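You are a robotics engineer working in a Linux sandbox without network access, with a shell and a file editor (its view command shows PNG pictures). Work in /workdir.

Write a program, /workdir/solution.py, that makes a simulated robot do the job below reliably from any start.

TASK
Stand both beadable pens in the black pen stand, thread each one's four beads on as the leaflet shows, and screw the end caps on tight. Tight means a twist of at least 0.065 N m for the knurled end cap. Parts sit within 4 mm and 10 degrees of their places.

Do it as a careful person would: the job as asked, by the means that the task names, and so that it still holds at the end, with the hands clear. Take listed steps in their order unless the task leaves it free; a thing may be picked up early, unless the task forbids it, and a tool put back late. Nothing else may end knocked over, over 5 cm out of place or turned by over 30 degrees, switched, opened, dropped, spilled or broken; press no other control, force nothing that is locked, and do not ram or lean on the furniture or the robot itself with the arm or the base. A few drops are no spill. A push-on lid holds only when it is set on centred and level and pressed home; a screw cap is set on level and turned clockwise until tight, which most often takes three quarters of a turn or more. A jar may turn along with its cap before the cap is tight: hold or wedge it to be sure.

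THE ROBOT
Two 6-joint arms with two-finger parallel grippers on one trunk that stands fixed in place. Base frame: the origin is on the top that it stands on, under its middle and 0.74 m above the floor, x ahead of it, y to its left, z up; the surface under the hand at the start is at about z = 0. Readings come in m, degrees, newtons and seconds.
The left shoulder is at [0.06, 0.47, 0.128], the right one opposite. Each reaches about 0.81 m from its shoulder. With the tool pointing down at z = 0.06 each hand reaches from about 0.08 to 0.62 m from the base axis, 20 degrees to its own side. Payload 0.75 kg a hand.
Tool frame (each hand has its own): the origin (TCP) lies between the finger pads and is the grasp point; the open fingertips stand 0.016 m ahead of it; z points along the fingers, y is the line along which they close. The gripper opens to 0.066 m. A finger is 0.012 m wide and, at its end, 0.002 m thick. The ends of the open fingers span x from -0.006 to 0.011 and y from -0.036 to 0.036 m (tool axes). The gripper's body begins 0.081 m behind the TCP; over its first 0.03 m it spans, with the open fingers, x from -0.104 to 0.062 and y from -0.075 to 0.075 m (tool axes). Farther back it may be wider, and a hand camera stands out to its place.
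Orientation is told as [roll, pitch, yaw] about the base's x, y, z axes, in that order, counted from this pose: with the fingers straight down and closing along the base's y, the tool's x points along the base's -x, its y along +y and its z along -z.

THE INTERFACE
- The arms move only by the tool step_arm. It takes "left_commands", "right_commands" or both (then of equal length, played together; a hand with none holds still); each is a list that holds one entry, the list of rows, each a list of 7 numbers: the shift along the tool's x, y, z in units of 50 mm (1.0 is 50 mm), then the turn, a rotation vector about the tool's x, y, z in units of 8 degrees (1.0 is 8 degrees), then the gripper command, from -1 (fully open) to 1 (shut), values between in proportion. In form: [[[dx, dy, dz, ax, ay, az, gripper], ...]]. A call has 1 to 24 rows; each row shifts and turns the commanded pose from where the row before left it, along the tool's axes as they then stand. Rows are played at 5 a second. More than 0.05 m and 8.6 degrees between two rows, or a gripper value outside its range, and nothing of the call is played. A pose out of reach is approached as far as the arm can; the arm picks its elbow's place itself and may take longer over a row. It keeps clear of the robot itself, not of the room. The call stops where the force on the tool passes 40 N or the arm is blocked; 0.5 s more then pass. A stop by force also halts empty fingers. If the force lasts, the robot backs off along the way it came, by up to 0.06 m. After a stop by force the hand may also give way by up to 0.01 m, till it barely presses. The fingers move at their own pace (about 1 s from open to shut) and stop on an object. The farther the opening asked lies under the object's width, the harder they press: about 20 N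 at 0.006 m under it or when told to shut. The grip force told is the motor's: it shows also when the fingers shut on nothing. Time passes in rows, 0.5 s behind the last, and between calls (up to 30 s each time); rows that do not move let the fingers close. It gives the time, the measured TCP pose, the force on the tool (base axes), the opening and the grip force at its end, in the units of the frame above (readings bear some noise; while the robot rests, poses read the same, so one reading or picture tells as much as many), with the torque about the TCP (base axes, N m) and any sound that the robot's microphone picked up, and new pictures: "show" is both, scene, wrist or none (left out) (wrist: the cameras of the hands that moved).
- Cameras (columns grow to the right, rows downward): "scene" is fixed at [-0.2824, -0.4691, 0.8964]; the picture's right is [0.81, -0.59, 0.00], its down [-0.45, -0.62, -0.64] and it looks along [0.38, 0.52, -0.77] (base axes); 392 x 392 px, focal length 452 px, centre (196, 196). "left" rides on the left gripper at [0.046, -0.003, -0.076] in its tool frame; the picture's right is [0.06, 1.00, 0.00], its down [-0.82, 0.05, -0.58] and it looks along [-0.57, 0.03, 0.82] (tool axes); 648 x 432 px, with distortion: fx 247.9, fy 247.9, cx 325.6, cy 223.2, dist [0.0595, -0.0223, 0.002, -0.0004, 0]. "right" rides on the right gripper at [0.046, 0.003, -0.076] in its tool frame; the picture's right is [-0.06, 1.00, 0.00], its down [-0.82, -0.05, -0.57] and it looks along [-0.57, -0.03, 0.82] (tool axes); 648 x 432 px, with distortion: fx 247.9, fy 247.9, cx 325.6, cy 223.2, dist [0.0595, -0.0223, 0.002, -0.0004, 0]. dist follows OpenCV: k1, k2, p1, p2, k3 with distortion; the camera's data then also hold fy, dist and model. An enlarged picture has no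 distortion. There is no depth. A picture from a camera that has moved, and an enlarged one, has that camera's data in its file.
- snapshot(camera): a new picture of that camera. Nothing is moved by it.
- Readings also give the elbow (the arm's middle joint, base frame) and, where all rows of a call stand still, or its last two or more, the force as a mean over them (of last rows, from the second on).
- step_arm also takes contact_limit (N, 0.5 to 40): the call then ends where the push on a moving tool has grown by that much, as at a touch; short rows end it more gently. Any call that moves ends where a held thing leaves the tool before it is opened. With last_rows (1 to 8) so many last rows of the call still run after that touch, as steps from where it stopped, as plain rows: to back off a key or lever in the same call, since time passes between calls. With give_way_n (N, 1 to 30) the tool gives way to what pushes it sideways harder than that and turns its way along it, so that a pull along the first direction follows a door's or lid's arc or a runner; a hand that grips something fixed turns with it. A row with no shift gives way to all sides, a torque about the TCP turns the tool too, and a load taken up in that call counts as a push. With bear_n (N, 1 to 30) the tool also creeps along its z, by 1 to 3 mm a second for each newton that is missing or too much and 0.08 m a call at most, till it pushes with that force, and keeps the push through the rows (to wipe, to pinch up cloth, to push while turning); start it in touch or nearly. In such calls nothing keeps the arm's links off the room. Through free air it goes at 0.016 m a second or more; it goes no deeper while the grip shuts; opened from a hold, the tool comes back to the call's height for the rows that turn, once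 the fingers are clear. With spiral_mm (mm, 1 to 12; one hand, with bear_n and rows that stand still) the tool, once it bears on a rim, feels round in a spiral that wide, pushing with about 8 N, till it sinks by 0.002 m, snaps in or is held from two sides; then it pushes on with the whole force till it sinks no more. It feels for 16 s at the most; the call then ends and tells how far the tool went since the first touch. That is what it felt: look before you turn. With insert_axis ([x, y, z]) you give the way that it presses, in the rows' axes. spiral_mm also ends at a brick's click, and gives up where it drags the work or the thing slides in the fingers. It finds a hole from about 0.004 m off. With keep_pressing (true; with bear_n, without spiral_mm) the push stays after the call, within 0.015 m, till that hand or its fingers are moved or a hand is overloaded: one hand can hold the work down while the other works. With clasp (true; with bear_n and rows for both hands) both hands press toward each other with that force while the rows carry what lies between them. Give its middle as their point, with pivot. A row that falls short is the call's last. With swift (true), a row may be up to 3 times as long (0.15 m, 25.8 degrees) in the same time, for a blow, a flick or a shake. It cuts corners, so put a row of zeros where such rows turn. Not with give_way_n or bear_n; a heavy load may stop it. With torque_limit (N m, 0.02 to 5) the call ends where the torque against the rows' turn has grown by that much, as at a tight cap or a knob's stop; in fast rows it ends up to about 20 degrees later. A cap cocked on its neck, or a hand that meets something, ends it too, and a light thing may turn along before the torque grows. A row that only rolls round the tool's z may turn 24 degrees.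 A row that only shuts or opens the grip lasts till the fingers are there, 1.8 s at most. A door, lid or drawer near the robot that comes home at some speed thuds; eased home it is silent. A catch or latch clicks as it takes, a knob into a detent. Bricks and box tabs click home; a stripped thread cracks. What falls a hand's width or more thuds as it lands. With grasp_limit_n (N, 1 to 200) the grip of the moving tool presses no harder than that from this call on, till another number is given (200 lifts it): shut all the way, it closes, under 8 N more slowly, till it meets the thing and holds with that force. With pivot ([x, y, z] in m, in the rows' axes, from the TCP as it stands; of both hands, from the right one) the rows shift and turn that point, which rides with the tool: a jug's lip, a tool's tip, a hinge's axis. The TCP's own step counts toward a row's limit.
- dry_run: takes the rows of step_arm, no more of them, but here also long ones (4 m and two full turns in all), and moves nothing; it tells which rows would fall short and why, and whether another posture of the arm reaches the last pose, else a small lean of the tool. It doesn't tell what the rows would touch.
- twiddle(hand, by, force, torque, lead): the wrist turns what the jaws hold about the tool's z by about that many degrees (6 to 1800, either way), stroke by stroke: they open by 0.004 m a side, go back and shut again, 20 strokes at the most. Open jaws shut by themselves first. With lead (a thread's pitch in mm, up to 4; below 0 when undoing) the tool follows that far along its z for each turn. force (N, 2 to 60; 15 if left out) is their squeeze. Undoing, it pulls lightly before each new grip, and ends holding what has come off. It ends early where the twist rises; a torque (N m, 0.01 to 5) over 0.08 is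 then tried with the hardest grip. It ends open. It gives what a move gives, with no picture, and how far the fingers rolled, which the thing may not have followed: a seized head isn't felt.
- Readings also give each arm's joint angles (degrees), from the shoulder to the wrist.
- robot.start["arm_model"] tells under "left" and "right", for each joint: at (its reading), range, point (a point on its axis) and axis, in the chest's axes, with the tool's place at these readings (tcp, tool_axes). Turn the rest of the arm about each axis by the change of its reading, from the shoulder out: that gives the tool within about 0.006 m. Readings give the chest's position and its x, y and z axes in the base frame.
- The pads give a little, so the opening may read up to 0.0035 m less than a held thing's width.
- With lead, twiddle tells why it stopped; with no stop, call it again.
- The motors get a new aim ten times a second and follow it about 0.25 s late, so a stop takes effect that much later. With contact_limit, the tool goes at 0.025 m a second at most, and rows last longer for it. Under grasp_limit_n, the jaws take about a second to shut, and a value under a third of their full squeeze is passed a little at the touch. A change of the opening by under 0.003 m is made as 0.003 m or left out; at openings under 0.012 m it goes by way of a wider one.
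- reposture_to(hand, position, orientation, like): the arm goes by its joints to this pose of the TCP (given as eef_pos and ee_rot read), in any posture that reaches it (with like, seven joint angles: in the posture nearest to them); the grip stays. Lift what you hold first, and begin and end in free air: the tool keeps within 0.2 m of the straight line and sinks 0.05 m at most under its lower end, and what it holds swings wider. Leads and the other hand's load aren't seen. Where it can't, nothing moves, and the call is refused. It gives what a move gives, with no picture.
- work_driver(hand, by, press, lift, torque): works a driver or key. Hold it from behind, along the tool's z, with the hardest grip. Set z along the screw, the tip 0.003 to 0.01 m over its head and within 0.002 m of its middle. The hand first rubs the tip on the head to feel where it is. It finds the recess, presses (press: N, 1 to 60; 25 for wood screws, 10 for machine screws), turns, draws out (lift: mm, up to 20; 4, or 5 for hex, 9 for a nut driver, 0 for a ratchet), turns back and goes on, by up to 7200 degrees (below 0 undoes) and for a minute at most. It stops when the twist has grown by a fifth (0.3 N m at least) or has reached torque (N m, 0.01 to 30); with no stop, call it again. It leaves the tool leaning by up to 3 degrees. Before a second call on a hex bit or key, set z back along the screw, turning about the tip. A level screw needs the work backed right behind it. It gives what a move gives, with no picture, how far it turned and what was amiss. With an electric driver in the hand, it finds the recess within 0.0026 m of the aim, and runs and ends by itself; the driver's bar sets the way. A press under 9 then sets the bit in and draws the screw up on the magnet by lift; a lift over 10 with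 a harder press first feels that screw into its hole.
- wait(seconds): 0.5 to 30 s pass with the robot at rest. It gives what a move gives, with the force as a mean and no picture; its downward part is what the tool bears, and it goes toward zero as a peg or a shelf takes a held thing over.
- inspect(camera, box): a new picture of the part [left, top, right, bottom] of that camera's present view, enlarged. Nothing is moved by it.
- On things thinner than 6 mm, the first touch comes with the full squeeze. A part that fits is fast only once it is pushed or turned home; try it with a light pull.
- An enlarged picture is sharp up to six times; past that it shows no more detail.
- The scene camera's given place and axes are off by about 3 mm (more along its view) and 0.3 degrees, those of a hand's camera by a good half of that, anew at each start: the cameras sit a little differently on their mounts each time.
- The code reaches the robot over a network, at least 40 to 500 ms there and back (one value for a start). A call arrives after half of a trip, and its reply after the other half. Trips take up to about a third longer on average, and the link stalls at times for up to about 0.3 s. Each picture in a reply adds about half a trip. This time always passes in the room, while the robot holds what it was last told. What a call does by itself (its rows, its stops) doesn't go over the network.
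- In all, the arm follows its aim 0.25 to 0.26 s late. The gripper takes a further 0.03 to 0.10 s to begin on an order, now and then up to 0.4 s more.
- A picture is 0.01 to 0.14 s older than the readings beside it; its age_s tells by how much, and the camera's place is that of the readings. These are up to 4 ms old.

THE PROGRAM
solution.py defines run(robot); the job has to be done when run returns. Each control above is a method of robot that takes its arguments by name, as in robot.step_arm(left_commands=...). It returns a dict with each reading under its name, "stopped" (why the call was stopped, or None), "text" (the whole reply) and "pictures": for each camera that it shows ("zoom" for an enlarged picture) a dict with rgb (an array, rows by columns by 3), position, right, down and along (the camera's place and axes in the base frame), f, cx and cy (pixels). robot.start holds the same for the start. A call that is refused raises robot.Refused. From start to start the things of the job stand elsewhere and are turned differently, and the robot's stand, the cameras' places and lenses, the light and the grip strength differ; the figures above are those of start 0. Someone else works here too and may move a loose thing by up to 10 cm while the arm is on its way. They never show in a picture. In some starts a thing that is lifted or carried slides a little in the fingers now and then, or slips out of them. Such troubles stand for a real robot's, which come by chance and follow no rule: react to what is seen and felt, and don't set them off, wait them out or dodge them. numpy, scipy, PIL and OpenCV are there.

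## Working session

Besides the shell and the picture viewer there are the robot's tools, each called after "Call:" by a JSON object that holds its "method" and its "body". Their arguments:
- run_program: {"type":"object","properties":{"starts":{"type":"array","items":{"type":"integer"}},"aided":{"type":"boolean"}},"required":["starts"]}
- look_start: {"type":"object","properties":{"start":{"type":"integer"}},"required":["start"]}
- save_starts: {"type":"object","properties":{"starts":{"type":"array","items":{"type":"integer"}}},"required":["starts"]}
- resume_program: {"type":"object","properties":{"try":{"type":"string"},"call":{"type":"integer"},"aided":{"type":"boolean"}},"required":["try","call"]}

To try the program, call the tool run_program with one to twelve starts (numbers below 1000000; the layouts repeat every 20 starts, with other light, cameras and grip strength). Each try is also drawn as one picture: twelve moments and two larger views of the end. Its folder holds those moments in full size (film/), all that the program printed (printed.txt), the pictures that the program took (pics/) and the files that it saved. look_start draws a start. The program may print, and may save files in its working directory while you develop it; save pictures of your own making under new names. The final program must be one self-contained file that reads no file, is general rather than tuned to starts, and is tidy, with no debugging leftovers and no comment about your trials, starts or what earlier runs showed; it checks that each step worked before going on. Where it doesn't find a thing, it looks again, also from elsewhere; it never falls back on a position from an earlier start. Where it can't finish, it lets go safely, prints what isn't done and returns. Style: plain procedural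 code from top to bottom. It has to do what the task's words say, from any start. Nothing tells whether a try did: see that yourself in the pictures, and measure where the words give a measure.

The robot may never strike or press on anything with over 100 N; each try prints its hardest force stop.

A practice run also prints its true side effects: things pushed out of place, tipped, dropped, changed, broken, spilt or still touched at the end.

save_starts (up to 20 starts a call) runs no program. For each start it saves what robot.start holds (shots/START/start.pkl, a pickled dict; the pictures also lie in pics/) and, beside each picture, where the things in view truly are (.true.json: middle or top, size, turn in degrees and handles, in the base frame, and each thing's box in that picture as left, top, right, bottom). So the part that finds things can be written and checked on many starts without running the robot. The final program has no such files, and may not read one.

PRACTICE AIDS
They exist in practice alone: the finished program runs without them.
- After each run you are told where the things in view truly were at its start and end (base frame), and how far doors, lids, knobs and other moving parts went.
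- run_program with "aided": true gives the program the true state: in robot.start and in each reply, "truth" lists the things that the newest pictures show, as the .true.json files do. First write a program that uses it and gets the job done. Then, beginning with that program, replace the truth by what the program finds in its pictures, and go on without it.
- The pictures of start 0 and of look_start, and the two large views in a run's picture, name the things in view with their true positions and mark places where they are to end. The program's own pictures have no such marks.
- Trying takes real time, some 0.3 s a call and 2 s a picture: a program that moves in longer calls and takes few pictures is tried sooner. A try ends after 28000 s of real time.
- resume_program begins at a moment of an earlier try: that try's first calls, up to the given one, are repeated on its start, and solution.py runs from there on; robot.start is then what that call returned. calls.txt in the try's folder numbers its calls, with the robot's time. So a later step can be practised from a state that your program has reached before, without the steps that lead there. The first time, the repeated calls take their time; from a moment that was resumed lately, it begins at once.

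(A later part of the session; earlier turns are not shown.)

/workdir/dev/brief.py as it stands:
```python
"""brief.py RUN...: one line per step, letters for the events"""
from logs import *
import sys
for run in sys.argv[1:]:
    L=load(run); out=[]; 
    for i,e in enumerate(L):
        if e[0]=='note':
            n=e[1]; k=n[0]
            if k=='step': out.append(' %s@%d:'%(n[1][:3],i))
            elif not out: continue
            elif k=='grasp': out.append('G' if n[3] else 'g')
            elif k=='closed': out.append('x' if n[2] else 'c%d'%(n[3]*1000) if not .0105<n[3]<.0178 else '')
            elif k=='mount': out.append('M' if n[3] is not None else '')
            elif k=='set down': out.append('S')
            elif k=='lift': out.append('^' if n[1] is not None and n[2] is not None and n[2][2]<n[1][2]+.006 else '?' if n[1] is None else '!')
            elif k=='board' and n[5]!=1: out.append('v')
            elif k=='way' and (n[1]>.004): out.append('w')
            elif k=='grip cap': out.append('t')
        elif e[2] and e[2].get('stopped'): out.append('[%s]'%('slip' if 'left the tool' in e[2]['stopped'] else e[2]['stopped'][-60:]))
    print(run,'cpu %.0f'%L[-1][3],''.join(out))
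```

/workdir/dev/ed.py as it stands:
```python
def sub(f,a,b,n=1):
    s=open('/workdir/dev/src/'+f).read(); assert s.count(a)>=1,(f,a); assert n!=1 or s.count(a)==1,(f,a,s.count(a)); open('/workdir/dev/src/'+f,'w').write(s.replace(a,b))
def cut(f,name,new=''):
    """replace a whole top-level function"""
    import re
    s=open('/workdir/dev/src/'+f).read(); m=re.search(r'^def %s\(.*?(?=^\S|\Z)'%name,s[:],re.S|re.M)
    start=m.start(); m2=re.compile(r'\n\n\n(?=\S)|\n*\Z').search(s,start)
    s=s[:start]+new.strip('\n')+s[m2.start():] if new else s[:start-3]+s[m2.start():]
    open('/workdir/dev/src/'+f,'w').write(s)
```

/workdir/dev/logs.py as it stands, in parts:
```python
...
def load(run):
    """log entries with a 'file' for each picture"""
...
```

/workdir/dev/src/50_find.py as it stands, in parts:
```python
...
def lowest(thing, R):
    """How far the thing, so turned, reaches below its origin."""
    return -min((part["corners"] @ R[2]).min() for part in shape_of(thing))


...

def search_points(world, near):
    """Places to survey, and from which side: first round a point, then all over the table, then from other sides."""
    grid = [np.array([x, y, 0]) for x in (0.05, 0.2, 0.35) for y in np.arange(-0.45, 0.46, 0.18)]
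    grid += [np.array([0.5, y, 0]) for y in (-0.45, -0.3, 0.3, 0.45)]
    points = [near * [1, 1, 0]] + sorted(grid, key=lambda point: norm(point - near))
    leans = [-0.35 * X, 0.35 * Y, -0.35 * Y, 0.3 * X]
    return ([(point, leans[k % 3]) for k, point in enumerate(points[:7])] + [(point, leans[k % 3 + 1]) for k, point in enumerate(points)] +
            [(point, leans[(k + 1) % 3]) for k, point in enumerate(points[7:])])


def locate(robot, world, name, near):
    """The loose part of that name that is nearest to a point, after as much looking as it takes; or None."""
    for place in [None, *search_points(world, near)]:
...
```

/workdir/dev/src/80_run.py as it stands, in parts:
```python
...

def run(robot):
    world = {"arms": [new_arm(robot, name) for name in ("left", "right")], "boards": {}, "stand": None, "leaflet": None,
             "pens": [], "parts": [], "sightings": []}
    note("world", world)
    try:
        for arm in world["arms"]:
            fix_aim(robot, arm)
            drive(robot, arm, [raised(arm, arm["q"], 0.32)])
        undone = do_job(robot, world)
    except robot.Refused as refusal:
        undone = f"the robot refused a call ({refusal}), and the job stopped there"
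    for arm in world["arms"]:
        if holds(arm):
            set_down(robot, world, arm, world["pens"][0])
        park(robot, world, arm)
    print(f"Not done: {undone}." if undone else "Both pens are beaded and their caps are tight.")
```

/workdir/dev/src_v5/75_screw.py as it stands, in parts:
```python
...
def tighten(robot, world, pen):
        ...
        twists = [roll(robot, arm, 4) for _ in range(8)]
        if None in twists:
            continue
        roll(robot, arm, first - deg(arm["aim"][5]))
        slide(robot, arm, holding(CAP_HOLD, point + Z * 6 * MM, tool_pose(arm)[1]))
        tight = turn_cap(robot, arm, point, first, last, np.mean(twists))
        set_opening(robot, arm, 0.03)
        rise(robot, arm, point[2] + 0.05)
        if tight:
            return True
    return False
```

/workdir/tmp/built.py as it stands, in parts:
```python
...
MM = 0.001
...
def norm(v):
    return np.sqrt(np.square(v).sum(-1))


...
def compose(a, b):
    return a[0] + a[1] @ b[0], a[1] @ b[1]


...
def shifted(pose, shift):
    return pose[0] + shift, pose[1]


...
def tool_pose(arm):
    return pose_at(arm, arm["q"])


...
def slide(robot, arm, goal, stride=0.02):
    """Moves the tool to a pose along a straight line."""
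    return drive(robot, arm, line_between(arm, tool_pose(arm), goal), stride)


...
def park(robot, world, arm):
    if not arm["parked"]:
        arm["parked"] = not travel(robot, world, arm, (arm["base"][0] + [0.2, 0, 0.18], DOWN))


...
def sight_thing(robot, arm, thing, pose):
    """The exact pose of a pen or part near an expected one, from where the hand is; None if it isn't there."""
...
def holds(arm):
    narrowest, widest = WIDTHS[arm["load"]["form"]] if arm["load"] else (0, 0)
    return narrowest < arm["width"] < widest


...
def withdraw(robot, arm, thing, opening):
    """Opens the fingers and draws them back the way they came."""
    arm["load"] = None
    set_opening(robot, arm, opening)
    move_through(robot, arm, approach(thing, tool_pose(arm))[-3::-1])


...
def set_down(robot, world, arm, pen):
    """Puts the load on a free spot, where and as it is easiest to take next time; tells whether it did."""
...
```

Call:
{"method": "run_program", "body": {"starts": [3,5,13,16,19,7], "aided": true}}

```text
start 3: the program ran to its end; ended at 1405 s after 878 calls; force stops 0; side effects: none; picture: runs/038_start3/film.png
truly, at the start (base frame, m): black pen stand middle [0.157, -0.042, 0.024], turned -101.0 degrees; pink beadable pen middle [0.208, 0.135, 0.078], turned -90.0 degrees; purple round bead middle [0.15, -0.222, 0.014], turned 45.0 degrees; white faceted bead middle [0.142, -0.317, 0.013], turned 165.0 degrees; teal beadable pen middle [0.208, -0.245, 0.078], turned -90.0 degrees; blue round bead middle [0.104, 0.102, 0.014], turned 31.0 degrees; yellow faceted bead middle [0.227, 0.078, 0.013], turned 121.0 degrees; silver spacer bead middle [0.234, -0.178, 0.01], turned -80.0 degrees; green round bead middle [0.035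, -0.191, 0.008], turned -115.0 degrees; knurled end cap middle [0.176, 0.081, 0.013], turned 149.0 degrees; knurled end cap middle [0.137, -0.263, 0.013], turned 96.0 degrees; pink t-shirt middle [0.413, -0.511, 0.026], its own corners (two of the hem, then the upper outer ends) [[0.43, -0.518, 0.001], [0.396, -0.46, 0.001], [0.374, -0.424, 0.006], [0.479, -0.584, 0.001]], the middle of its top edge [0.412, -0.396, 0.005], 24% lying open; beaded pens leaflet middle [0.397, -0.183, 0.133], turned -98.0 degrees; folded teal t-shirt middle [0.346, 0.828, 0.031], turned -89.0 degrees; folded purple t-shirt middle [0.353, 0.829, 0.01], turned -91.0 degrees; bead board middle [0.15, -0.245, 0.025], turned -90.0 degrees
truly, at the end (base frame, m): black pen stand middle [0.157, -0.042, 0.024], turned -101.0 degrees; pink beadable pen middle [0.164, -0.003, 0.076], turned -102.0 degrees; purple round bead middle [0.165, -0.003, 0.089], turned 168.0 degrees; gold spacer bead middle [0.164, -0.002, 0.101], turned 66.0 degrees; white faceted bead middle [0.164, -0.003, 0.112], turned -42.0 degrees; red round bead middle [0.164, -0.003, 0.127], turned 130.0 degrees; teal beadable pen middle [0.15, -0.081, 0.076], turned -104.0 degrees; blue round bead middle [0.15, -0.082, 0.089], turned 10.0 degrees; green round bead middle [0.149, -0.082, 0.127], turned 14.0 degrees; knurled end cap middle [0.164, -0.003, 0.142], turned -2.0 degrees; knurled end cap middle [0.15, -0.081, 0.142], turned 65.0 degrees; pink t-shirt middle [0.413, -0.511, 0.026], its own corners (two of the hem, then the upper outer ends) [[0.43, -0.518, 0.001], [0.396, -0.46, 0.001], [0.374, -0.424, 0.006], [0.479, -0.584, 0.001]], the middle of its top edge [0.412, -0.396, 0.005], 24% lying open; bead board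 middle [0.15, -0.246, 0.025], turned -90.0 degrees; beaded pens leaflet middle [0.397, -0.183, 0.133], turned -98.0 degrees
Both pens are beaded and their caps are tight.

start 5: the program ran to its end; ended at 1467 s after 926 calls; force stops 0; side effects: none; picture: runs/038_start5/film.png
truly, at the start (base frame, m): black pen stand middle [0.227, -0.051, 0.024], turned -76.0 degrees; pink beadable pen middle [0.258, 0.135, 0.078], turned -90.0 degrees; purple round bead middle [0.204, -0.292, 0.014], turned 116.0 degrees; gold spacer bead middle [0.28, 0.057, 0.01], turned 148.0 degrees; white faceted bead middle [0.145, -0.273, 0.013], turned -112.0 degrees; red round bead middle [0.246, 0.194, 0.014], turned 43.0 degrees; teal beadable pen middle [0.258, -0.245, 0.078], turned -90.0 degrees; blue round bead middle [0.172, 0.178, 0.014], turned 59.0 degrees; yellow faceted bead middle [0.191, 0.246, 0.007], turned -112.0 degrees; silver spacer bead middle [0.152, -0.199, 0.01], turned 115.0 degrees; green round bead middle [0.252, -0.313, 0.014], turned 28.0 degrees; knurled end cap middle [0.301, 0.113, 0.007], turned -87.0 degrees; knurled end cap middle [0.091, -0.27, 0.007], turned 77.0 degrees; bead board middle [0.2, -0.245, 0.025], turned -90.0 degrees; pink t-shirt middle [0.462, -0.511, 0.026], its own corners (two of the hem, then the upper outer ends) [[0.48, -0.518, 0.001], [0.446, -0.46, 0.001], [0.424, -0.424, 0.005], [0.529, -0.584, 0.001]], the middle of its top edge [0.462, -0.396, 0.001], 24% lying open; beaded pens leaflet middle [0.454, -0.147, 0.133], turned -97.0 degrees
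truly, at the end (base frame, m): black pen stand middle [0.228, -0.051, 0.024], turned -76.0 degrees; pink beadable pen middle [0.218, -0.013, 0.076], turned -78.0 degrees; purple round bead middle [0.218, -0.013, 0.089], turned 114.0 degrees; gold spacer bead middle [0.219, -0.013, 0.101], turned 158.0 degrees; white faceted bead middle [0.219, -0.012, 0.112], turned -94.0 degrees; red round bead middle [0.218, -0.012, 0.127], turned 43.0 degrees; teal beadable pen middle [0.238, -0.09, 0.076], turned -166.0 degrees; blue round bead middle [0.237, -0.09, 0.089], turned -8.0 degrees; yellow faceted bead middle [0.238, -0.09, 0.104], turned 94.0 degrees; green round bead middle [0.237, -0.09, 0.127], turned 22.0 degrees; knurled end cap middle [0.238, -0.09, 0.142], turned 110.0 degrees; knurled end cap middle [0.218, -0.013, 0.142], turned 50.0 degrees; pink t-shirt middle [0.462, -0.511, 0.026], its own corners (two of the hem, then the upper outer ends) [[0.48, -0.518, 0.001], [0.446, -0.46, 0.001], [0.424, -0.424, 0.005], [0.529, -0.584, 0.001]], the middle of its top edge [0.462, -0.396, 0.001], 24% lying open; bead board middle [0.2, -0.245, 0.025], turned -90.0 degrees; beaded pens leaflet middle [0.454, -0.147, 0.133], turned -97.0 degrees
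Both pens are beaded and their caps are tight.

start 13: the program ran to its end; ended at 1264 s after 706 calls; force stops 2, the hardest at 45 N; side effects: none; picture: runs/038_start13/film.png
truly, at the start (base frame, m): black pen stand middle [0.228, -0.003, 0.024], turned -98.0 degrees; pink beadable pen middle [0.258, 0.185, 0.078], turned -90.0 degrees; gold spacer bead middle [0.257, 0.095, 0.004], turned -98.0 degrees; red round bead middle [0.306, 0.234, 0.008], turned -127.0 degrees; teal beadable pen middle [0.258, -0.195, 0.078], turned -90.0 degrees; yellow faceted bead middle [0.223, 0.294, 0.007], turned -20.0 degrees; silver spacer bead middle [0.299, -0.248, 0.004], turned 95.0 degrees; knurled end cap middle [0.197, 0.143, 0.013], turned 25.0 degrees; beaded pens leaflet middle [0.479, -0.057, 0.133], turned -94.0 degrees; pink t-shirt middle [0.462, -0.461, 0.026], its own corners (two of the hem, then the upper outer ends) [[0.48, -0.468, 0.001], [0.446, -0.41, 0.001], [0.424, -0.374, 0.005], [0.529, -0.534, 0.001]], the middle of its top edge [0.462, -0.346, 0.001], 24% lying open; bead board middle [0.2, 0.185, 0.025], turned -90.0 degrees; bead board middle [0.2, -0.195, 0.025], turned -90.0 degrees
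truly, at the end (base frame, m): black pen stand middle [0.275, -0.045, 0.032], turned -144.0 degrees; pink beadable pen middle [0.302, -0.027, 0.089], turned 126.0 degrees; purple round bead middle [0.175, -0.258, 0.014], turned 36.0 degrees; gold spacer bead middle [0.257, 0.095, 0.004], turned -98.0 degrees; red round bead middle [0.306, 0.234, 0.008], turned -127.0 degrees; teal beadable pen middle [0.237, -0.072, 0.079], turned 125.0 degrees; yellow faceted bead middle [0.223, 0.294, 0.007], turned -20.0 degrees; silver spacer bead middle [0.299, -0.248, 0.004], turned 95.0 degrees; green round bead middle [0.224, -0.205, 0.014], turned 63.0 degrees; knurled end cap middle [0.196, 0.144, 0.013], turned 26.0 degrees; pink t-shirt middle [0.462, -0.461, 0.026], its own corners (two of the hem, then the upper outer ends) [[0.48, -0.468, 0.001], [0.446, -0.41, 0.001], [0.424, -0.374, 0.005], [0.529, -0.534, 0.001]], the middle of its top edge [0.462, -0.346, 0.001], 24% lying open; bead board middle [0.199, 0.186, 0.025], turned -89.0 degrees; bead board middle [0.2, -0.195, 0.025], turned -90.0 degrees
Not done: the job stopped at the step 'blue' for the teal pen.

start 16: the program ran to its end; ended at 1252 s after 947 calls; force stops 0; side effects: none; picture: runs/038_start16/film.png
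truly, at the start (base frame, m): black pen stand middle [0.228, -0.112, 0.024], turned -84.0 degrees; pink beadable pen middle [0.258, 0.085, 0.078], turned -90.0 degrees; purple round bead middle [0.269, -0.358, 0.014], turned -38.0 degrees; gold spacer bead middle [0.244, 0.047, 0.01], turned 48.0 degrees; white faceted bead middle [0.081, -0.336, 0.007], turned -74.0 degrees; red round bead middle [0.25, -0.013, 0.008], turned -15.0 degrees; teal beadable pen middle [0.258, -0.295, 0.078], turned -90.0 degrees; blue round bead middle [0.236, 0.146, 0.014], turned 69.0 degrees; yellow faceted bead middle [0.29, 0.177, 0.008], turned 155.0 degrees; silver spacer bead middle [0.241, -0.261, 0.01], turned 3.0 degrees; green round bead middle [0.222, -0.297, 0.014], turned -159.0 degrees; knurled end cap middle [0.207, 0.016, 0.013], turned -79.0 degrees; knurled end cap middle [0.158, -0.294, 0.013], turned -91.0 degrees; pink t-shirt middle [0.462, -0.561, 0.026], its own corners (two of the hem, then the upper outer ends) [[0.48, -0.568, 0.001], [0.446, -0.51, 0.001], [0.424, -0.474, 0.005], [0.529, -0.634, 0.001]], the middle of its top edge [0.462, -0.446, 0.001], 24% lying open; bead board middle [0.2, -0.295, 0.025], turned -90.0 degrees; folded teal t-shirt middle [0.396, 0.778, 0.031], turned -89.0 degrees
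truly, at the end (base frame, m): black pen stand middle [0.228, -0.112, 0.024], turned -84.0 degrees; pink beadable pen middle [0.224, -0.072, 0.076], turned -86.0 degrees; purple round bead middle [0.224, -0.072, 0.089], turned -11.0 degrees; gold spacer bead middle [0.224, -0.072, 0.101], turned 47.0 degrees; white faceted bead middle [0.224, -0.073, 0.112], turned -16.0 degrees; red round bead middle [0.224, -0.072, 0.127], turned 129.0 degrees; teal beadable pen middle [0.233, -0.152, 0.076], turned 92.0 degrees; blue round bead middle [0.232, -0.152, 0.089], turned -43.0 degrees; yellow faceted bead middle [0.232, -0.152, 0.104], turned 42.0 degrees; green round bead middle [0.232, -0.152, 0.127], turned -76.0 degrees; knurled end cap middle [0.233, -0.152, 0.142], turned -144.0 degrees; knurled end cap middle [0.224, -0.072, 0.142], turned 89.0 degrees; bead board middle [0.202, -0.296, 0.025], turned -91.0 degrees; pink t-shirt middle [0.462, -0.561, 0.026], its own corners (two of the hem, then the upper outer ends) [[0.48, -0.568, 0.001], [0.446, -0.51, 0.001], [0.424, -0.474, 0.005], [0.529, -0.634, 0.001]], the middle of its top edge [0.462, -0.446, 0.001], 24% lying open; folded teal t-shirt middle [0.396, 0.778, 0.031], turned -89.0 degrees; folded purple t-shirt middle [0.403, 0.779, 0.01], turned -91.0 degrees
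Both pens are beaded and their caps are tight.

start 19: the program ran to its end; ended at 801 s after 559 calls; force stops 0; side effects: bead purple on the floor; picture: runs/038_start19/film.png
truly, at the start (base frame, m): black pen stand middle [0.198, 0.012, 0.024], turned -89.0 degrees; pink beadable pen middle [0.258, 0.185, 0.078], turned -90.0 degrees; purple round bead middle [0.111, -0.263, 0.014], turned 159.0 degrees; gold spacer bead middle [0.384, 0.25, 0.004], turned -62.0 degrees; white faceted bead middle [0.226, -0.303, 0.007], turned 78.0 degrees; red round bead middle [0.177, 0.217, 0.014], turned 119.0 degrees; teal beadable pen middle [0.258, -0.195, 0.078], turned -90.0 degrees; blue round bead middle [0.174, 0.274, 0.008], turned 34.0 degrees; yellow faceted bead middle [0.299, 0.129, 0.008], turned -152.0 degrees; silver spacer bead middle [0.253, -0.145, 0.01], turned 176.0 degrees; green round bead middle [0.178, -0.165, 0.014], turned 50.0 degrees; knurled end cap middle [0.256, 0.147, 0.013], turned -44.0 degrees; knurled end cap middle [0.166, -0.26, 0.013], turned -157.0 degrees; beaded pens leaflet middle [0.48, -0.013, 0.133], turned -96.0 degrees; bead board middle [0.2, 0.185, 0.025], turned -90.0 degrees; bead board middle [0.2, -0.195, 0.025], turned -90.0 degrees
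truly, at the end (base frame, m): black pen stand middle [0.198, 0.012, 0.024], turned -89.0 degrees; pink beadable pen middle [0.198, 0.052, 0.076], turned -89.0 degrees; gold spacer bead middle [0.384, 0.25, 0.004], turned -62.0 degrees; white faceted bead middle [0.226, -0.303, 0.007], turned 78.0 degrees; red round bead middle [0.177, 0.217, 0.014], turned 119.0 degrees; teal beadable pen middle [0.199, -0.028, 0.076], turned -89.0 degrees; blue round bead middle [0.199, -0.027, 0.089], turned -150.0 degrees; yellow faceted bead middle [0.299, 0.129, 0.008], turned -152.0 degrees; silver spacer bead middle [0.253, -0.146, 0.01], turned 176.0 degrees; green round bead middle [0.177, -0.166, 0.014], turned 50.0 degrees; knurled end cap middle [0.256, 0.147, 0.013], turned -43.0 degrees; knurled end cap middle [0.165, -0.261, 0.013], turned -157.0 degrees; pink t-shirt middle [0.462, -0.461, 0.026], its own corners (two of the hem, then the upper outer ends) [[0.48, -0.468, 0.001], [0.446, -0.41, 0.001], [0.424, -0.374, 0.005], [0.529, -0.534, 0.001]], the middle of its top edge [0.461, -0.346, 0.001], 24% lying open; bead board middle [0.199, -0.196, 0.025], turned -90.0 degrees; bead board middle [0.2, 0.185, 0.025], turned -90.0 degrees
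Not done: the job stopped at the step 'purple' for the pink pen.

start 7: the program ran to its end; ended at 1238 s after 947 calls; force stops 0; side effects: none; picture: runs/038_start7/film.png
truly, at the start (base frame, m): black pen stand middle [0.157, 0.002, 0.024], turned -88.0 degrees; pink beadable pen middle [0.208, 0.185, 0.078], turned -90.0 degrees; purple round bead middle [0.083, -0.319, 0.008], turned -4.0 degrees; white faceted bead middle [0.17, -0.123, 0.013], turned -90.0 degrees; red round bead middle [0.082, 0.25, 0.014], turned 128.0 degrees; teal beadable pen middle [0.208, -0.195, 0.078], turned -90.0 degrees; blue round bead middle [0.267, 0.197, 0.008], turned 156.0 degrees; yellow faceted bead middle [0.073, 0.17, 0.013], turned -166.0 degrees; silver spacer bead middle [0.234, -0.137, 0.01], turned -42.0 degrees; green round bead middle [0.198, -0.295, 0.008], turned 85.0 degrees; knurled end cap middle [0.25, 0.099, 0.007], turned 167.0 degrees; knurled end cap middle [0.098, -0.19, 0.013], turned 98.0 degrees; pink t-shirt middle [0.412, -0.461, 0.026], its own corners (two of the hem, then the upper outer ends) [[0.43, -0.468, 0.001], [0.396, -0.41, 0.001], [0.374, -0.374, 0.005], [0.479, -0.534, 0.001]], the middle of its top edge [0.411, -0.346, 0.001], 24% lying open; bead board middle [0.15, -0.195, 0.025], turned -90.0 degrees; beaded pens leaflet middle [0.429, -0.057, 0.133], turned -89.0 degrees; bead board middle [0.15, 0.185, 0.025], turned -90.0 degrees
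truly, at the end (base frame, m): black pen stand middle [0.157, 0.002, 0.024], turned -88.0 degrees; pink beadable pen middle [0.156, 0.042, 0.076], turned -91.0 degrees; purple round bead middle [0.156, 0.041, 0.089], turned 71.0 degrees; gold spacer bead middle [0.156, 0.042, 0.101], turned 2.0 degrees; white faceted bead middle [0.156, 0.041, 0.112], turned -150.0 degrees; red round bead middle [0.156, 0.042, 0.127], turned 120.0 degrees; teal beadable pen middle [0.159, -0.038, 0.076], turned -2.0 degrees; blue round bead middle [0.159, -0.038, 0.089], turned 2.0 degrees; yellow faceted bead middle [0.159, -0.038, 0.104], turned 48.0 degrees; green round bead middle [0.159, -0.038, 0.127], turned 22.0 degrees; knurled end cap middle [0.156, 0.042, 0.142], turned 149.0 degrees; knurled end cap middle [0.159, -0.038, 0.142], turned 68.0 degrees; pink t-shirt middle [0.412, -0.461, 0.026], its own corners (two of the hem, then the upper outer ends) [[0.43, -0.468, 0.001], [0.396, -0.41, 0.001], [0.374, -0.374, 0.005], [0.479, -0.534, 0.001]], the middle of its top edge [0.411, -0.346, 0.001], 24% lying open; bead board middle [0.148, -0.2, 0.025], turned -91.0 degrees; bead board middle [0.148, 0.186, 0.025], turned -90.0 degrees
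Both pens are beaded and their caps are tight.
```

```bash
cd /workdir/dev; python3 brief.py 038_start{3,5,13,16,19,7}; python3 show.py 038_start13 130 700 -,trim,spot,way,lower | cut -c1-170 | head -70
```

```text
038_start3 cpu 74  pin@131:GMM tea@216:GMGM blu@361:GM pur@433:G^MM yel@541:GM gol@615:GvGM sil@808:GM whi@868:GM gre@935:GMvGSGM red@1109:GM cap@1183:GMG^Mtttt cap@1451:vvGMtttt
038_start5 cpu 110  pin@131:GMM tea@224:GMGM blu@372:GM pur@449:GM yel@526:GvGM gol@711:GM sil@778:G^M whi@848:GMM gre@934:GMvGGwGM red@1123:GMvvGSGM cap@1336:GSGMtttt cap@1607:GMtttt
038_start13 cpu 216  pin@128:GMGM tea@288:GMM blu@376:GS[ after the stop); the commanded pose is now the measured one]vGxvGxvGxvGxvG[ after the stop); the commanded pose is now the measured one]vvvvvvvvvvvvvvvvvvvvvvvvvvvvvvvvvvvvvvvvvvv
038_start16 cpu 92  pin@128:GMGGM tea@301:GMM blu@394:GMM pur@499:GM yel@572:GM gol@657:GM sil@743:GvGM whi@925:GM gre@987:GvGM red@1116:vGSGM cap@1249:GGMtttt cap@1503:vvvvvGMtttt
038_start19 cpu 161  pin@128:GMM tea@213:GMGM blu@359:GM pur@432:GMvvvvvvvvvvvvvvvvvvvvvvvvvvvvvvvvvvvvvvvv
038_start7 cpu 162  pin@134:GMGM tea@272:GGM blu@396:GM pur@474:GSSSvGSGM yel@648:GMM gol@749:vGvGSGM sil@1018:GM whi@1093:GvGxvGM gre@1255:GSGM red@1359:G^M cap@1433:G^Mtttt cap@1643:GMtttt
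134 c79 t156 pen pink n=1 (257.6 188.3 50.1) t0/az-162 share 0.78 moved (1.2 1.1 0.1)
146 c85 t166 closed pink False w11.2 (3.1 0.2 27.4) lean-0 skew1
149 c87 t168 pen pink n=1 (257.1 189.9 110.1) t0/az-132 share 0.97 moved (0.2 0.9 1.0)
150 c87 t168 load pink (2.2 0.7 26.7) lean-0 skew0 w10.9
152 c87 t168 mount pink left yaw-69 p-0 holds True
156 c89 t173 pen pink n=1 (231.1 35.5 113.4) t0/az48 share 0.92 moved (-0.9 -2.0 0.6)
157 c89 t173 load pink (0.7 -0.8 26.0) lean-0 skew0 w10.9
159 c90 t173 stand 0.00 0.94 (230.1 -1.8 -0.6)
160 c90 t173 drop yaw
199 c110 t205 pen pink n=3 (234.9 37.8 46.2) t0/az-130 share 0.47 moved (-0.7 0.0 -1.8)
200 c110 t205 found pen pink guess (235.6 37.8 48.0) t0/az0 -> (234.9 37.8 46.2) t0/az-130 roll 82 share 0.47 sunk True
201 c110 t205 pen pink n=3 (237.2 37.1 78.4) t177/az103 share 0.33 moved (2.4 -1.6 3.3)
202 c110 t205 found pen pink guess (234.9 38.6 75.1) t178/az43 -> (237.2 37.1 78.4) t177/az103 roll 88 share 0.33 sunk False
203 c110 t205 pen pink n=3 (235.0 38.6 75.3) t2/az-108 share 0.71 moved (0.0 -0.1 6.2)
204 c110 t205 found pen pink guess (235.0 38.7 69.1) t2/az-137 -> (235.0 38.7 75.4) t2/az-106 roll 41 share 0.80 sunk False
206 c110 t205 mount pink left None holds False
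207 c110 t205 grasp pink cost 0.58 left (232.6 36.2 101.4) yaw-136 p-0 open 32
214 c115 t221 pen pink n=1 (233.6 36.8 74.7) t2/az-108 share 0.76 moved (-1.4 -1.9 -0.7)
226 c121 t232 closed pink False w10.9 (3.5 -0.7 27.8) lean-2 skew0
229 c123 t233 pen pink n=1 (233.6 37.1 135.4) t2/az-101 share 0.94 moved (0.1 0.4 2.3)
230 c123 t233 load pink (3.4 -0.2 26.4) lean-1 skew1 w10.9
232 c123 t233 mount pink left yaw-98 p-1 holds True
236 c125 t237 pen pink n=1 (235.2 38.9 110.9) t0/az-83 share 0.86 moved (-0.0 1.4 -0.1)
237 c125 t237 load pink (4.6 -0.4 26.8) lean-2 skew1 w10.9
239 c126 t237 stand 0.00 0.91 (229.4 -2.1 -0.2)
285 c150 t276 pen pink n=3 (234.8 39.0 48.7) t0/az93 share 0.80 moved (-0.1 1.4 0.7)
286 c150 t276 found pen pink guess (234.9 37.5 48.0) t0/az0 -> (234.8 39.0 48.7) t0/az93 roll 82 share 0.80 sunk True
288 c150 t276 step teal teal
289 c150 t276 grasp teal cost 0.65 right (261.8 -188.5 76.0) yaw75 p-0 open 32
296 c154 t288 pen teal n=1 (261.4 -189.5 49.8) t0/az-112 share 0.74 moved (0.4 1.9 -0.2)
304 c158 t296 closed teal False w10.9 (3.2 0.2 23.8) lean2 skew1
307 c160 t298 pen teal n=1 (262.1 -189.6 109.7) t1/az37 share 0.87 moved (1.3 -0.0 0.6)
308 c160 t298 load teal (2.8 -1.3 23.3) lean1 skew0 w10.9
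309 c160 t298 drop stand belief [180.27   7.13   0.  ]
311 c160 t298 mount teal right yaw57 p1 holds True
315 c162 t302 pen teal n=1 (165.3 -28.2 112.2) t1/az-104 share 0.78 moved (-0.0 0.6 -1.3)
316 c162 t302 load teal (2.6 -0.9 24.0) lean1 skew0 w10.9
318 c163 t302 stand 0.00 0.10 (179.1 10.2 -0.4)
329 c170 t316 stand 0.00 0.94 (229.0 0.6 -2.6)
331 c170 t316 mount teal right yaw-22 p1 holds True
336 c173 t326 pen teal n=1 (224.7 -36.3 115.8) t1/az-34 share 0.89 moved (-0.8 1.5 0.9)
337 c173 t326 load teal (3.6 0.2 23.7) lean0 skew0 w10.9
339 c174 t326 stand 0.00 0.90 (229.1 1.5 -0.7)
373 c192 t356 pen teal n=3 (222.9 -38.6 47.2) t0/az20 share 0.69 moved (-0.8 -0.4 -0.8)
374 c192 t356 found pen teal guess (223.7 -38.2 48.0) t0/az0 -> (222.9 -38.6 47.2) t0/az20 roll 82 share 0.69 sunk True
376 c192 t356 step blue teal
382 c195 t365 examine blue (141.0 264.0 14.1) {'round': 77}
384 c196 t365 board left moved (-0.1 0.9 -1.0) turned [0.2 0.3 0.5] share 0.89 score 1.00
385 c196 t365 examined blue (139.9 264.0 12.3) t0/az-90 hole 1.00
386 c196 t365 grasp blue cost 1.42 left (140.5 265.0 24.2) yaw60 p-10 open 32
391 c199 t374 sight blue moved (-1.0 2.2 1.8) t0/az-90->t0/az131 score 105 share 0.99 blue
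398 c202 t379 closed blue False w16.6 (2.9 0.3 11.2) lean-11 skew2
401 c204 t381 sight blue moved (-1.2 1.6 -0.0) t0/az125->t0/az128 score 62 share 0.89 blue
402 c204 t381 load blue (2.3 1.8 11.2) lean-11 skew2 w16.6
403 c204 t381 drop stand belief [194.53 -34.66   0.  ]
405 c204 t381 mount blue left None holds True
406 c204 t381 set down blue cost 1.76 (279.5 -1.0 20.3) yaw-120 p-11
411 t400 STOP step_arm stopped in row 6 (left hand): the force on the tool passed its limit at 44 N (the readings are from after the stop); the commanded pose is now the 
423 c215 t415 examine blue (301.1 -3.1 78.0) {'round': -23}
427 c217 t420 examine blue (301.1 -3.1 78.0) {}
431 c219 t422 board right moved (0.5 0.5 -0.0) turned [-0.2 -0.2 -0. ] share 0.73 score 0.18
453 c230 t437 examine blue (314.2 -10.5 9.0) {'round': -16}
457 c232 t441 examine blue (314.2 -10.5 9.0) {'round': 13}
461 c234 t445 examine blue (314.4 -10.5 8.5) {'round': 17}
465 c236 t451 examine blue (314.8 -10.5 7.6) {'round': 21}
467 c237 t451 board right moved (-0.8 2.0 1.2) turned [-1.3 -0.3  0.1] share 0.72 score 1.00
468 c237 t451 examined blue (314.1 -9.7 8.9) t71/az147 hole -1.18
469 c237 t451 grasp blue cost 4.52 right (308.9 -6.3 17.3) yaw147 p20 open 32
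477 c243 t467 sight blue moved (0.8 0.4 -0.9) t71/az147->t72/az147 score 62 share 0.67 blue
485 c246 t472 closed blue True w31.7 (-6.2 21.2 59.6) lean-53 skew-5
```

```bash
cd /workdir/dev; cat > an_mover.py <<'E'
from lib import *
import glob, os, sys
for d in sorted(glob.glob('../runs/0*')):
    run=os.path.basename(d)
    if not os.path.exists(d+'/log.pkl') or int(run[:3]) in (24,25,28,29,30,31,32,33,34,36): continue
    try: L=pickle.load(open(d+'/log.pkl','rb'))
    except Exception as ex: continue
    last={}; clock=0; touched=[]; step=None; out=[]
    for i,e in enumerate(L):
        if e[0]=='note' and e[1][0]=='step': step=e[1][1]
        if e[0] in('note','state') or not isinstance(e[2],dict): continue
        clock=e[2].get('clock',clock)
        for a in('left','right'):
            if a+'_eef_pos' in e[2]: touched.append((clock,np.array(e[2][a+'_eef_pos'])))
        for t in e[2].get('truth') or []:
            n=t['name']
            if 'cap' in n or 'board' in n or 'centre' not in t: continue
            c=np.array(t['centre'])
            if n in last and norm(c-last[n][1])>0.02:
                near=min(norm(p-last[n][1]) for k,p in touched if k>=last[n][0]-1)
                if near>0.035 and last[n][1][2]<0.03: out.append('%s t%.0f-%.0f step %s by %.0f near %.0f'%(n[:10],last[n][0],clock,step,1000*norm(c-last[n][1]),near*1000))
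            last[n]=clock,c
    if out: print(run,out[:3])
E
python3 an_mover.py
```

```text
Traceback (most recent call last):
  File "/workdir/dev/an_mover.py", line 11, in <module>
    if e[0] in('note','state') or not isinstance(e[2],dict): continue
                                                 ~^^^
IndexError: tuple index out of range
```

```bash
cd /workdir/dev; sed -i "s/if e\[0\] in('note','state') or not isinstance/if e[0] in('note','state') or len(e)<3 or not isinstance/" an_mover.py; python3 an_mover.py 2>&1 | tail -40
```

```text
019_start112 ['purple rou t243-248 step None by 59 near 53']
020_start2 ['yellow fac t476-477 step yellow by 63 near 43']
023_start3 ['purple rou t228-230 step teal by 64 near 87']
023_start4 ['red round  t552-552 step red by 45 near 47']
023_start8 ['silver spa t440-444 step silver by 59 near 49']
023_start9 ['purple rou t91-262 step purple by 50 near 78', 'purple rou t262-265 step purple by 39 near 94', 'white face t836-837 step white by 43 near 329']
027_start1 ['blue round t217-219 step blue by 52 near 45']
027_start10 ['red round  t340-341 step yellow by 23 near 66', 'red round  t341-341 step yellow by 41 near 59', 'red round  t345-347 step yellow by 32 near 54']
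027_start15 ['green roun t552-552 step green by 33 near 74']
027_start16 ['silver spa t467-467 step silver by 32 near 51', 'silver spa t467-469 step silver by 27 near 60']
027_start17 ['white face t552-553 step silver by 50 near 52', 'green roun t553-555 step silver by 23 near 95', 'green roun t555-558 step silver by 70 near 124']
027_start2 ['silver spa t488-489 step silver by 70 near 54']
027_start6 ['green roun t694-695 step green by 23 near 44', 'green roun t695-695 step green by 29 near 51', 'green roun t695-696 step green by 26 near 69']
035_start10 ['red round  t391-392 step yellow by 28 near 36']
035_start11 ['purple rou t313-316 step purple by 62 near 43']
037_start3 ['gold space t195-200 step pink by 66 near 159', 'red round  t195-200 step pink by 83 near 139', 'blue round t195-200 step pink by 69 near 165']
037_start5 ['gold space t198-202 step pink by 44 near 155', 'red round  t198-202 step pink by 50 near 136', 'blue round t198-202 step pink by 47 near 131']
038_start13 ['black pen  t391-397 step blue by 39 near 84', 'black pen  t441-445 step blue by 22 near 85', 'black pen  t637-643 step blue by 37 near 110']
038_start19 ['purple rou t372-374 step purple by 790 near 425']
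```

```bash
cd /workdir/dev; cat > an_miss.py <<'E'
"""an_miss.py RUN first last word: for each survey in the range, where the true part was and how the spots near it scored"""
from lib import *
import sys
L=load(sys.argv[1]); lo,hi,word=int(sys.argv[2]),int(sys.argv[3]),sys.argv[4]
for i,e in enumerate(L[:hi]):
    if e[2] and e[2].get('truth'):
        T=[t for t in e[2]['truth'] if word in t['name'] and t['centre'][2]<0.07]
        if T: true=T
        if i>=lo and L[i+1][0]=='note' and L[i+1][1][0]=='board' and L[i+1][1][5]!=1: print(i,'survey sees',[(np.round(np.array(t['centre'])*1000),t.get('tilt'),t.get('box')) for t in T])
    if i>=lo and e[0]=='note':
        n=e[1]
        if n[0]=='spot' and min(norm((n[1]-t['centre'])[:2]) for t in true)<0.02: print(i,'  spot',np.round(n[1]*1000),n[2],round(n[3]))
        if n[0] in('examine','examined'): 
            import show; print(i,'  ',show.fmt(n))
E
python3 an_miss.py 038_start16 1503 1720 cap; python3 an_miss.py 035_start11 626 900 silver;  python3 an_miss.py 035_start5 1147 1262 cap
```

```text
1507 survey sees [(array([ 162., -296.,   13.]), 0, None)]
1524    examine cap (114.2 11.2 13.2) {'cap': -53}
1528    examine cap (114.2 11.2 13.2) {'cap': -41}
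1533 survey sees [(array([ 162., -296.,   13.]), 0, None)]
1553 survey sees [(array([ 162., -296.,   13.]), 0, None)]
1582 survey sees [(array([ 162., -296.,   13.]), 0, None)]
1596    examine cap (118.4 9.7 13.0) {'cap': -49}
1602    examine cap (118.4 9.7 13.0) {'cap': -22}
1608 survey sees [(array([ 162., -296.,   13.]), 0, None)]
1611   spot [ 155. -293.   11.] cap 12
1637    examine cap (157.2 -296.2 13.0) {'cap': 40}
1641    examine cap (158.0 -296.4 11.8) {'cap': 23}
1644    examined cap (158.2 -296.5 13.6) t0/az-90 hole -1.91
633    examine white (180.2 -246.0 13.1) {'cap': -12, 'faceted': 33, 'spacer': -7}
636    examined white (180.6 -246.0 13.5) t0/az-90 hole 1.00
640    examine cap (142.3 -295.8 13.1) {'cap': 31, 'faceted': -31, 'spacer': 12}
644    examine cap (142.5 -296.4 11.3) {'cap': 29, 'faceted': -23, 'spacer': 23}
647    examined cap (142.2 -295.8 12.2) t0/az-90 hole -1.90
655    examine cap (193.3 175.3 13.1) {'cap': 36, 'faceted': -22, 'spacer': 8}
659    examine cap (194.6 174.3 13.2) {'cap': 18, 'faceted': -28, 'spacer': 15}
662    examined cap (195.3 174.1 14.5) t0/az-90 hole -1.90
668 survey sees [(array([ 297., -272.,    4.]), 0, None)]
683   spot [ 287. -285.   11.] cap -27
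688 survey sees [(array([ 297., -272.,    4.]), 0, None)]
705    examine cap (284.4 57.1 13.1) {'cap': -51, 'faceted': -63, 'spacer': -34}
711    examine cap (284.4 57.1 13.1) {'cap': -20, 'faceted': -59, 'spacer': -15}
716 survey sees [(array([ 297., -272.,    4.]), 0, None)]
729    examine cap (114.7 -171.4 13.1) {'cap': -19, 'faceted': -52, 'spacer': -18}
736    examine cap (114.7 -171.4 13.1) {'cap': -46, 'faceted': -75, 'spacer': -39}
741 survey sees [(array([ 297., -272.,    4.]), 0, None)]
767 survey sees [(array([ 297., -272.,    4.]), 0, None)]
791 survey sees [(array([ 297., -272.,    4.]), 0, None)]
813 survey sees [(array([ 297., -272.,    4.]), 0, None)]
828   spot [ 288. -285.   11.] cap -27
831 survey sees [(array([ 297., -272.,    4.]), 0, None)]
836   spot [ 303. -264.   11.] silver 28
845    examine silver (299.5 -269.6 4.2) {'cap': 20, 'faceted': -21, 'spacer': 50}
851    examine silver (298.9 -271.0 3.6) {'cap': -2, 'faceted': -11, 'spacer': 60}
854    examined silver (299.4 -271.0 4.1) t0/az-90 hole 1.90
1151 survey sees [(array([301., 113.,   7.]), 90, None)]
1178 survey sees [(array([301., 113.,   7.]), 90, None)]
1208 survey sees [(array([301., 113.,   7.]), 90, None)]
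1223   spot [303. 111.  11.] cap 37
1233    examine cap (302.1 114.6 7.0) {'cap': 30}
1239    examine cap (303.2 114.5 8.6) {'cap': 41}
1242    examined cap (303.0 113.8 8.5) t90/az3 hole 1.18
```

```bash
cd /workdir/dev; python3 - <<'E'
from ed import *
cut('50_find.py','search_points','''
def search_points(world, near):
    """Places to survey, and from which side: round a point, on the boards, all over the table, then from other sides."""
    grid = [np.array([x, y, 0]) for x in (0.05, 0.2, 0.35) for y in np.arange(-0.45, 0.46, 0.18)]
    grid += [np.array([0.5, y, 0]) for y in (-0.45, -0.3, 0.3, 0.45)]
    boards = [board[0] + X * 0.02 for board in world["boards"].values()]
    points = [near * [1, 1, 0]] + [point for group in (boards, grid) for point in sorted(group, key=lambda point: norm(point - near))]
    leans = [-0.35 * X, 0.35 * Y, -0.35 * Y, 0.3 * X]
    return ([(point, leans[k % 3]) for k, point in enumerate(points[:9])] +
            [(point, leans[k % 3 + 1]) for k, point in enumerate(points)] +
            [(point, leans[(k + 1) % 3]) for k, point in enumerate(points[9:], 1)])
''')
sub('75_screw.py','''        if tight:
            return True
''','''        if tight and sight_thing(robot, arm, cap, found):
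            return True
''')
sub('80_run.py','''def run(robot):''','''def leave_off(robot, world, arm):
    """Takes the arm clear of the work; what it still holds it leaves on the table there."""
    park(robot, world, arm)
    if arm["parked"] and holds(arm):
        point, R = compose(tool_pose(arm), arm["load"]["in_hand"])
        slide(robot, arm, shifted(tool_pose(arm), Z * (lowest(arm["load"], R) + 3 * MM - point[2])))
        withdraw(robot, arm, arm["load"], 0.032)


def run(robot):''')
sub('80_run.py','''        if holds(arm):
            set_down(robot, world, arm, world["pens"][0])
        park(robot, world, arm)
''','''        leave_off(robot, world, arm)
''')
E
python3 - <<'E'
k=list(range(25))
print([(i,i%3) for i in k[:9]],[(i,i%3+1) for i in k][9:],[(i,(j+1)%3) for j,i in enumerate(k[9:],1)])
E
```

```text
[(0, 0), (1, 1), (2, 2), (3, 0), (4, 1), (5, 2), (6, 0), (7, 1), (8, 2)] [(9, 1), (10, 2), (11, 3), (12, 1), (13, 2), (14, 3), (15, 1), (16, 2), (17, 3), (18, 1), (19, 2), (20, 3), (21, 1), (22, 2), (23, 3), (24, 1)] [(9, 2), (10, 0), (11, 1), (12, 2), (13, 0), (14, 1), (15, 2), (16, 0), (17, 1), (18, 2), (19, 0), (20, 1), (21, 2), (22, 0), (23, 1), (24, 2)]
```

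```bash
cd /workdir/dev; python3 - <<'E'
from ed import *
sub('50_find.py','''    return ([(point, leans[k % 3]) for k, point in enumerate(points[:9])] +
            [(point, leans[k % 3 + 1]) for k, point in enumerate(points)] +
            [(point, leans[(k + 1) % 3]) for k, point in enumerate(points[9:], 1)])''','''    return [(point, leans[(k + side) % 4]) for side, some in enumerate((points[:9], points, points)) for k, point in enumerate(some)]''')
E
sh build.sh
```

```text
unused [] lines 1910
```

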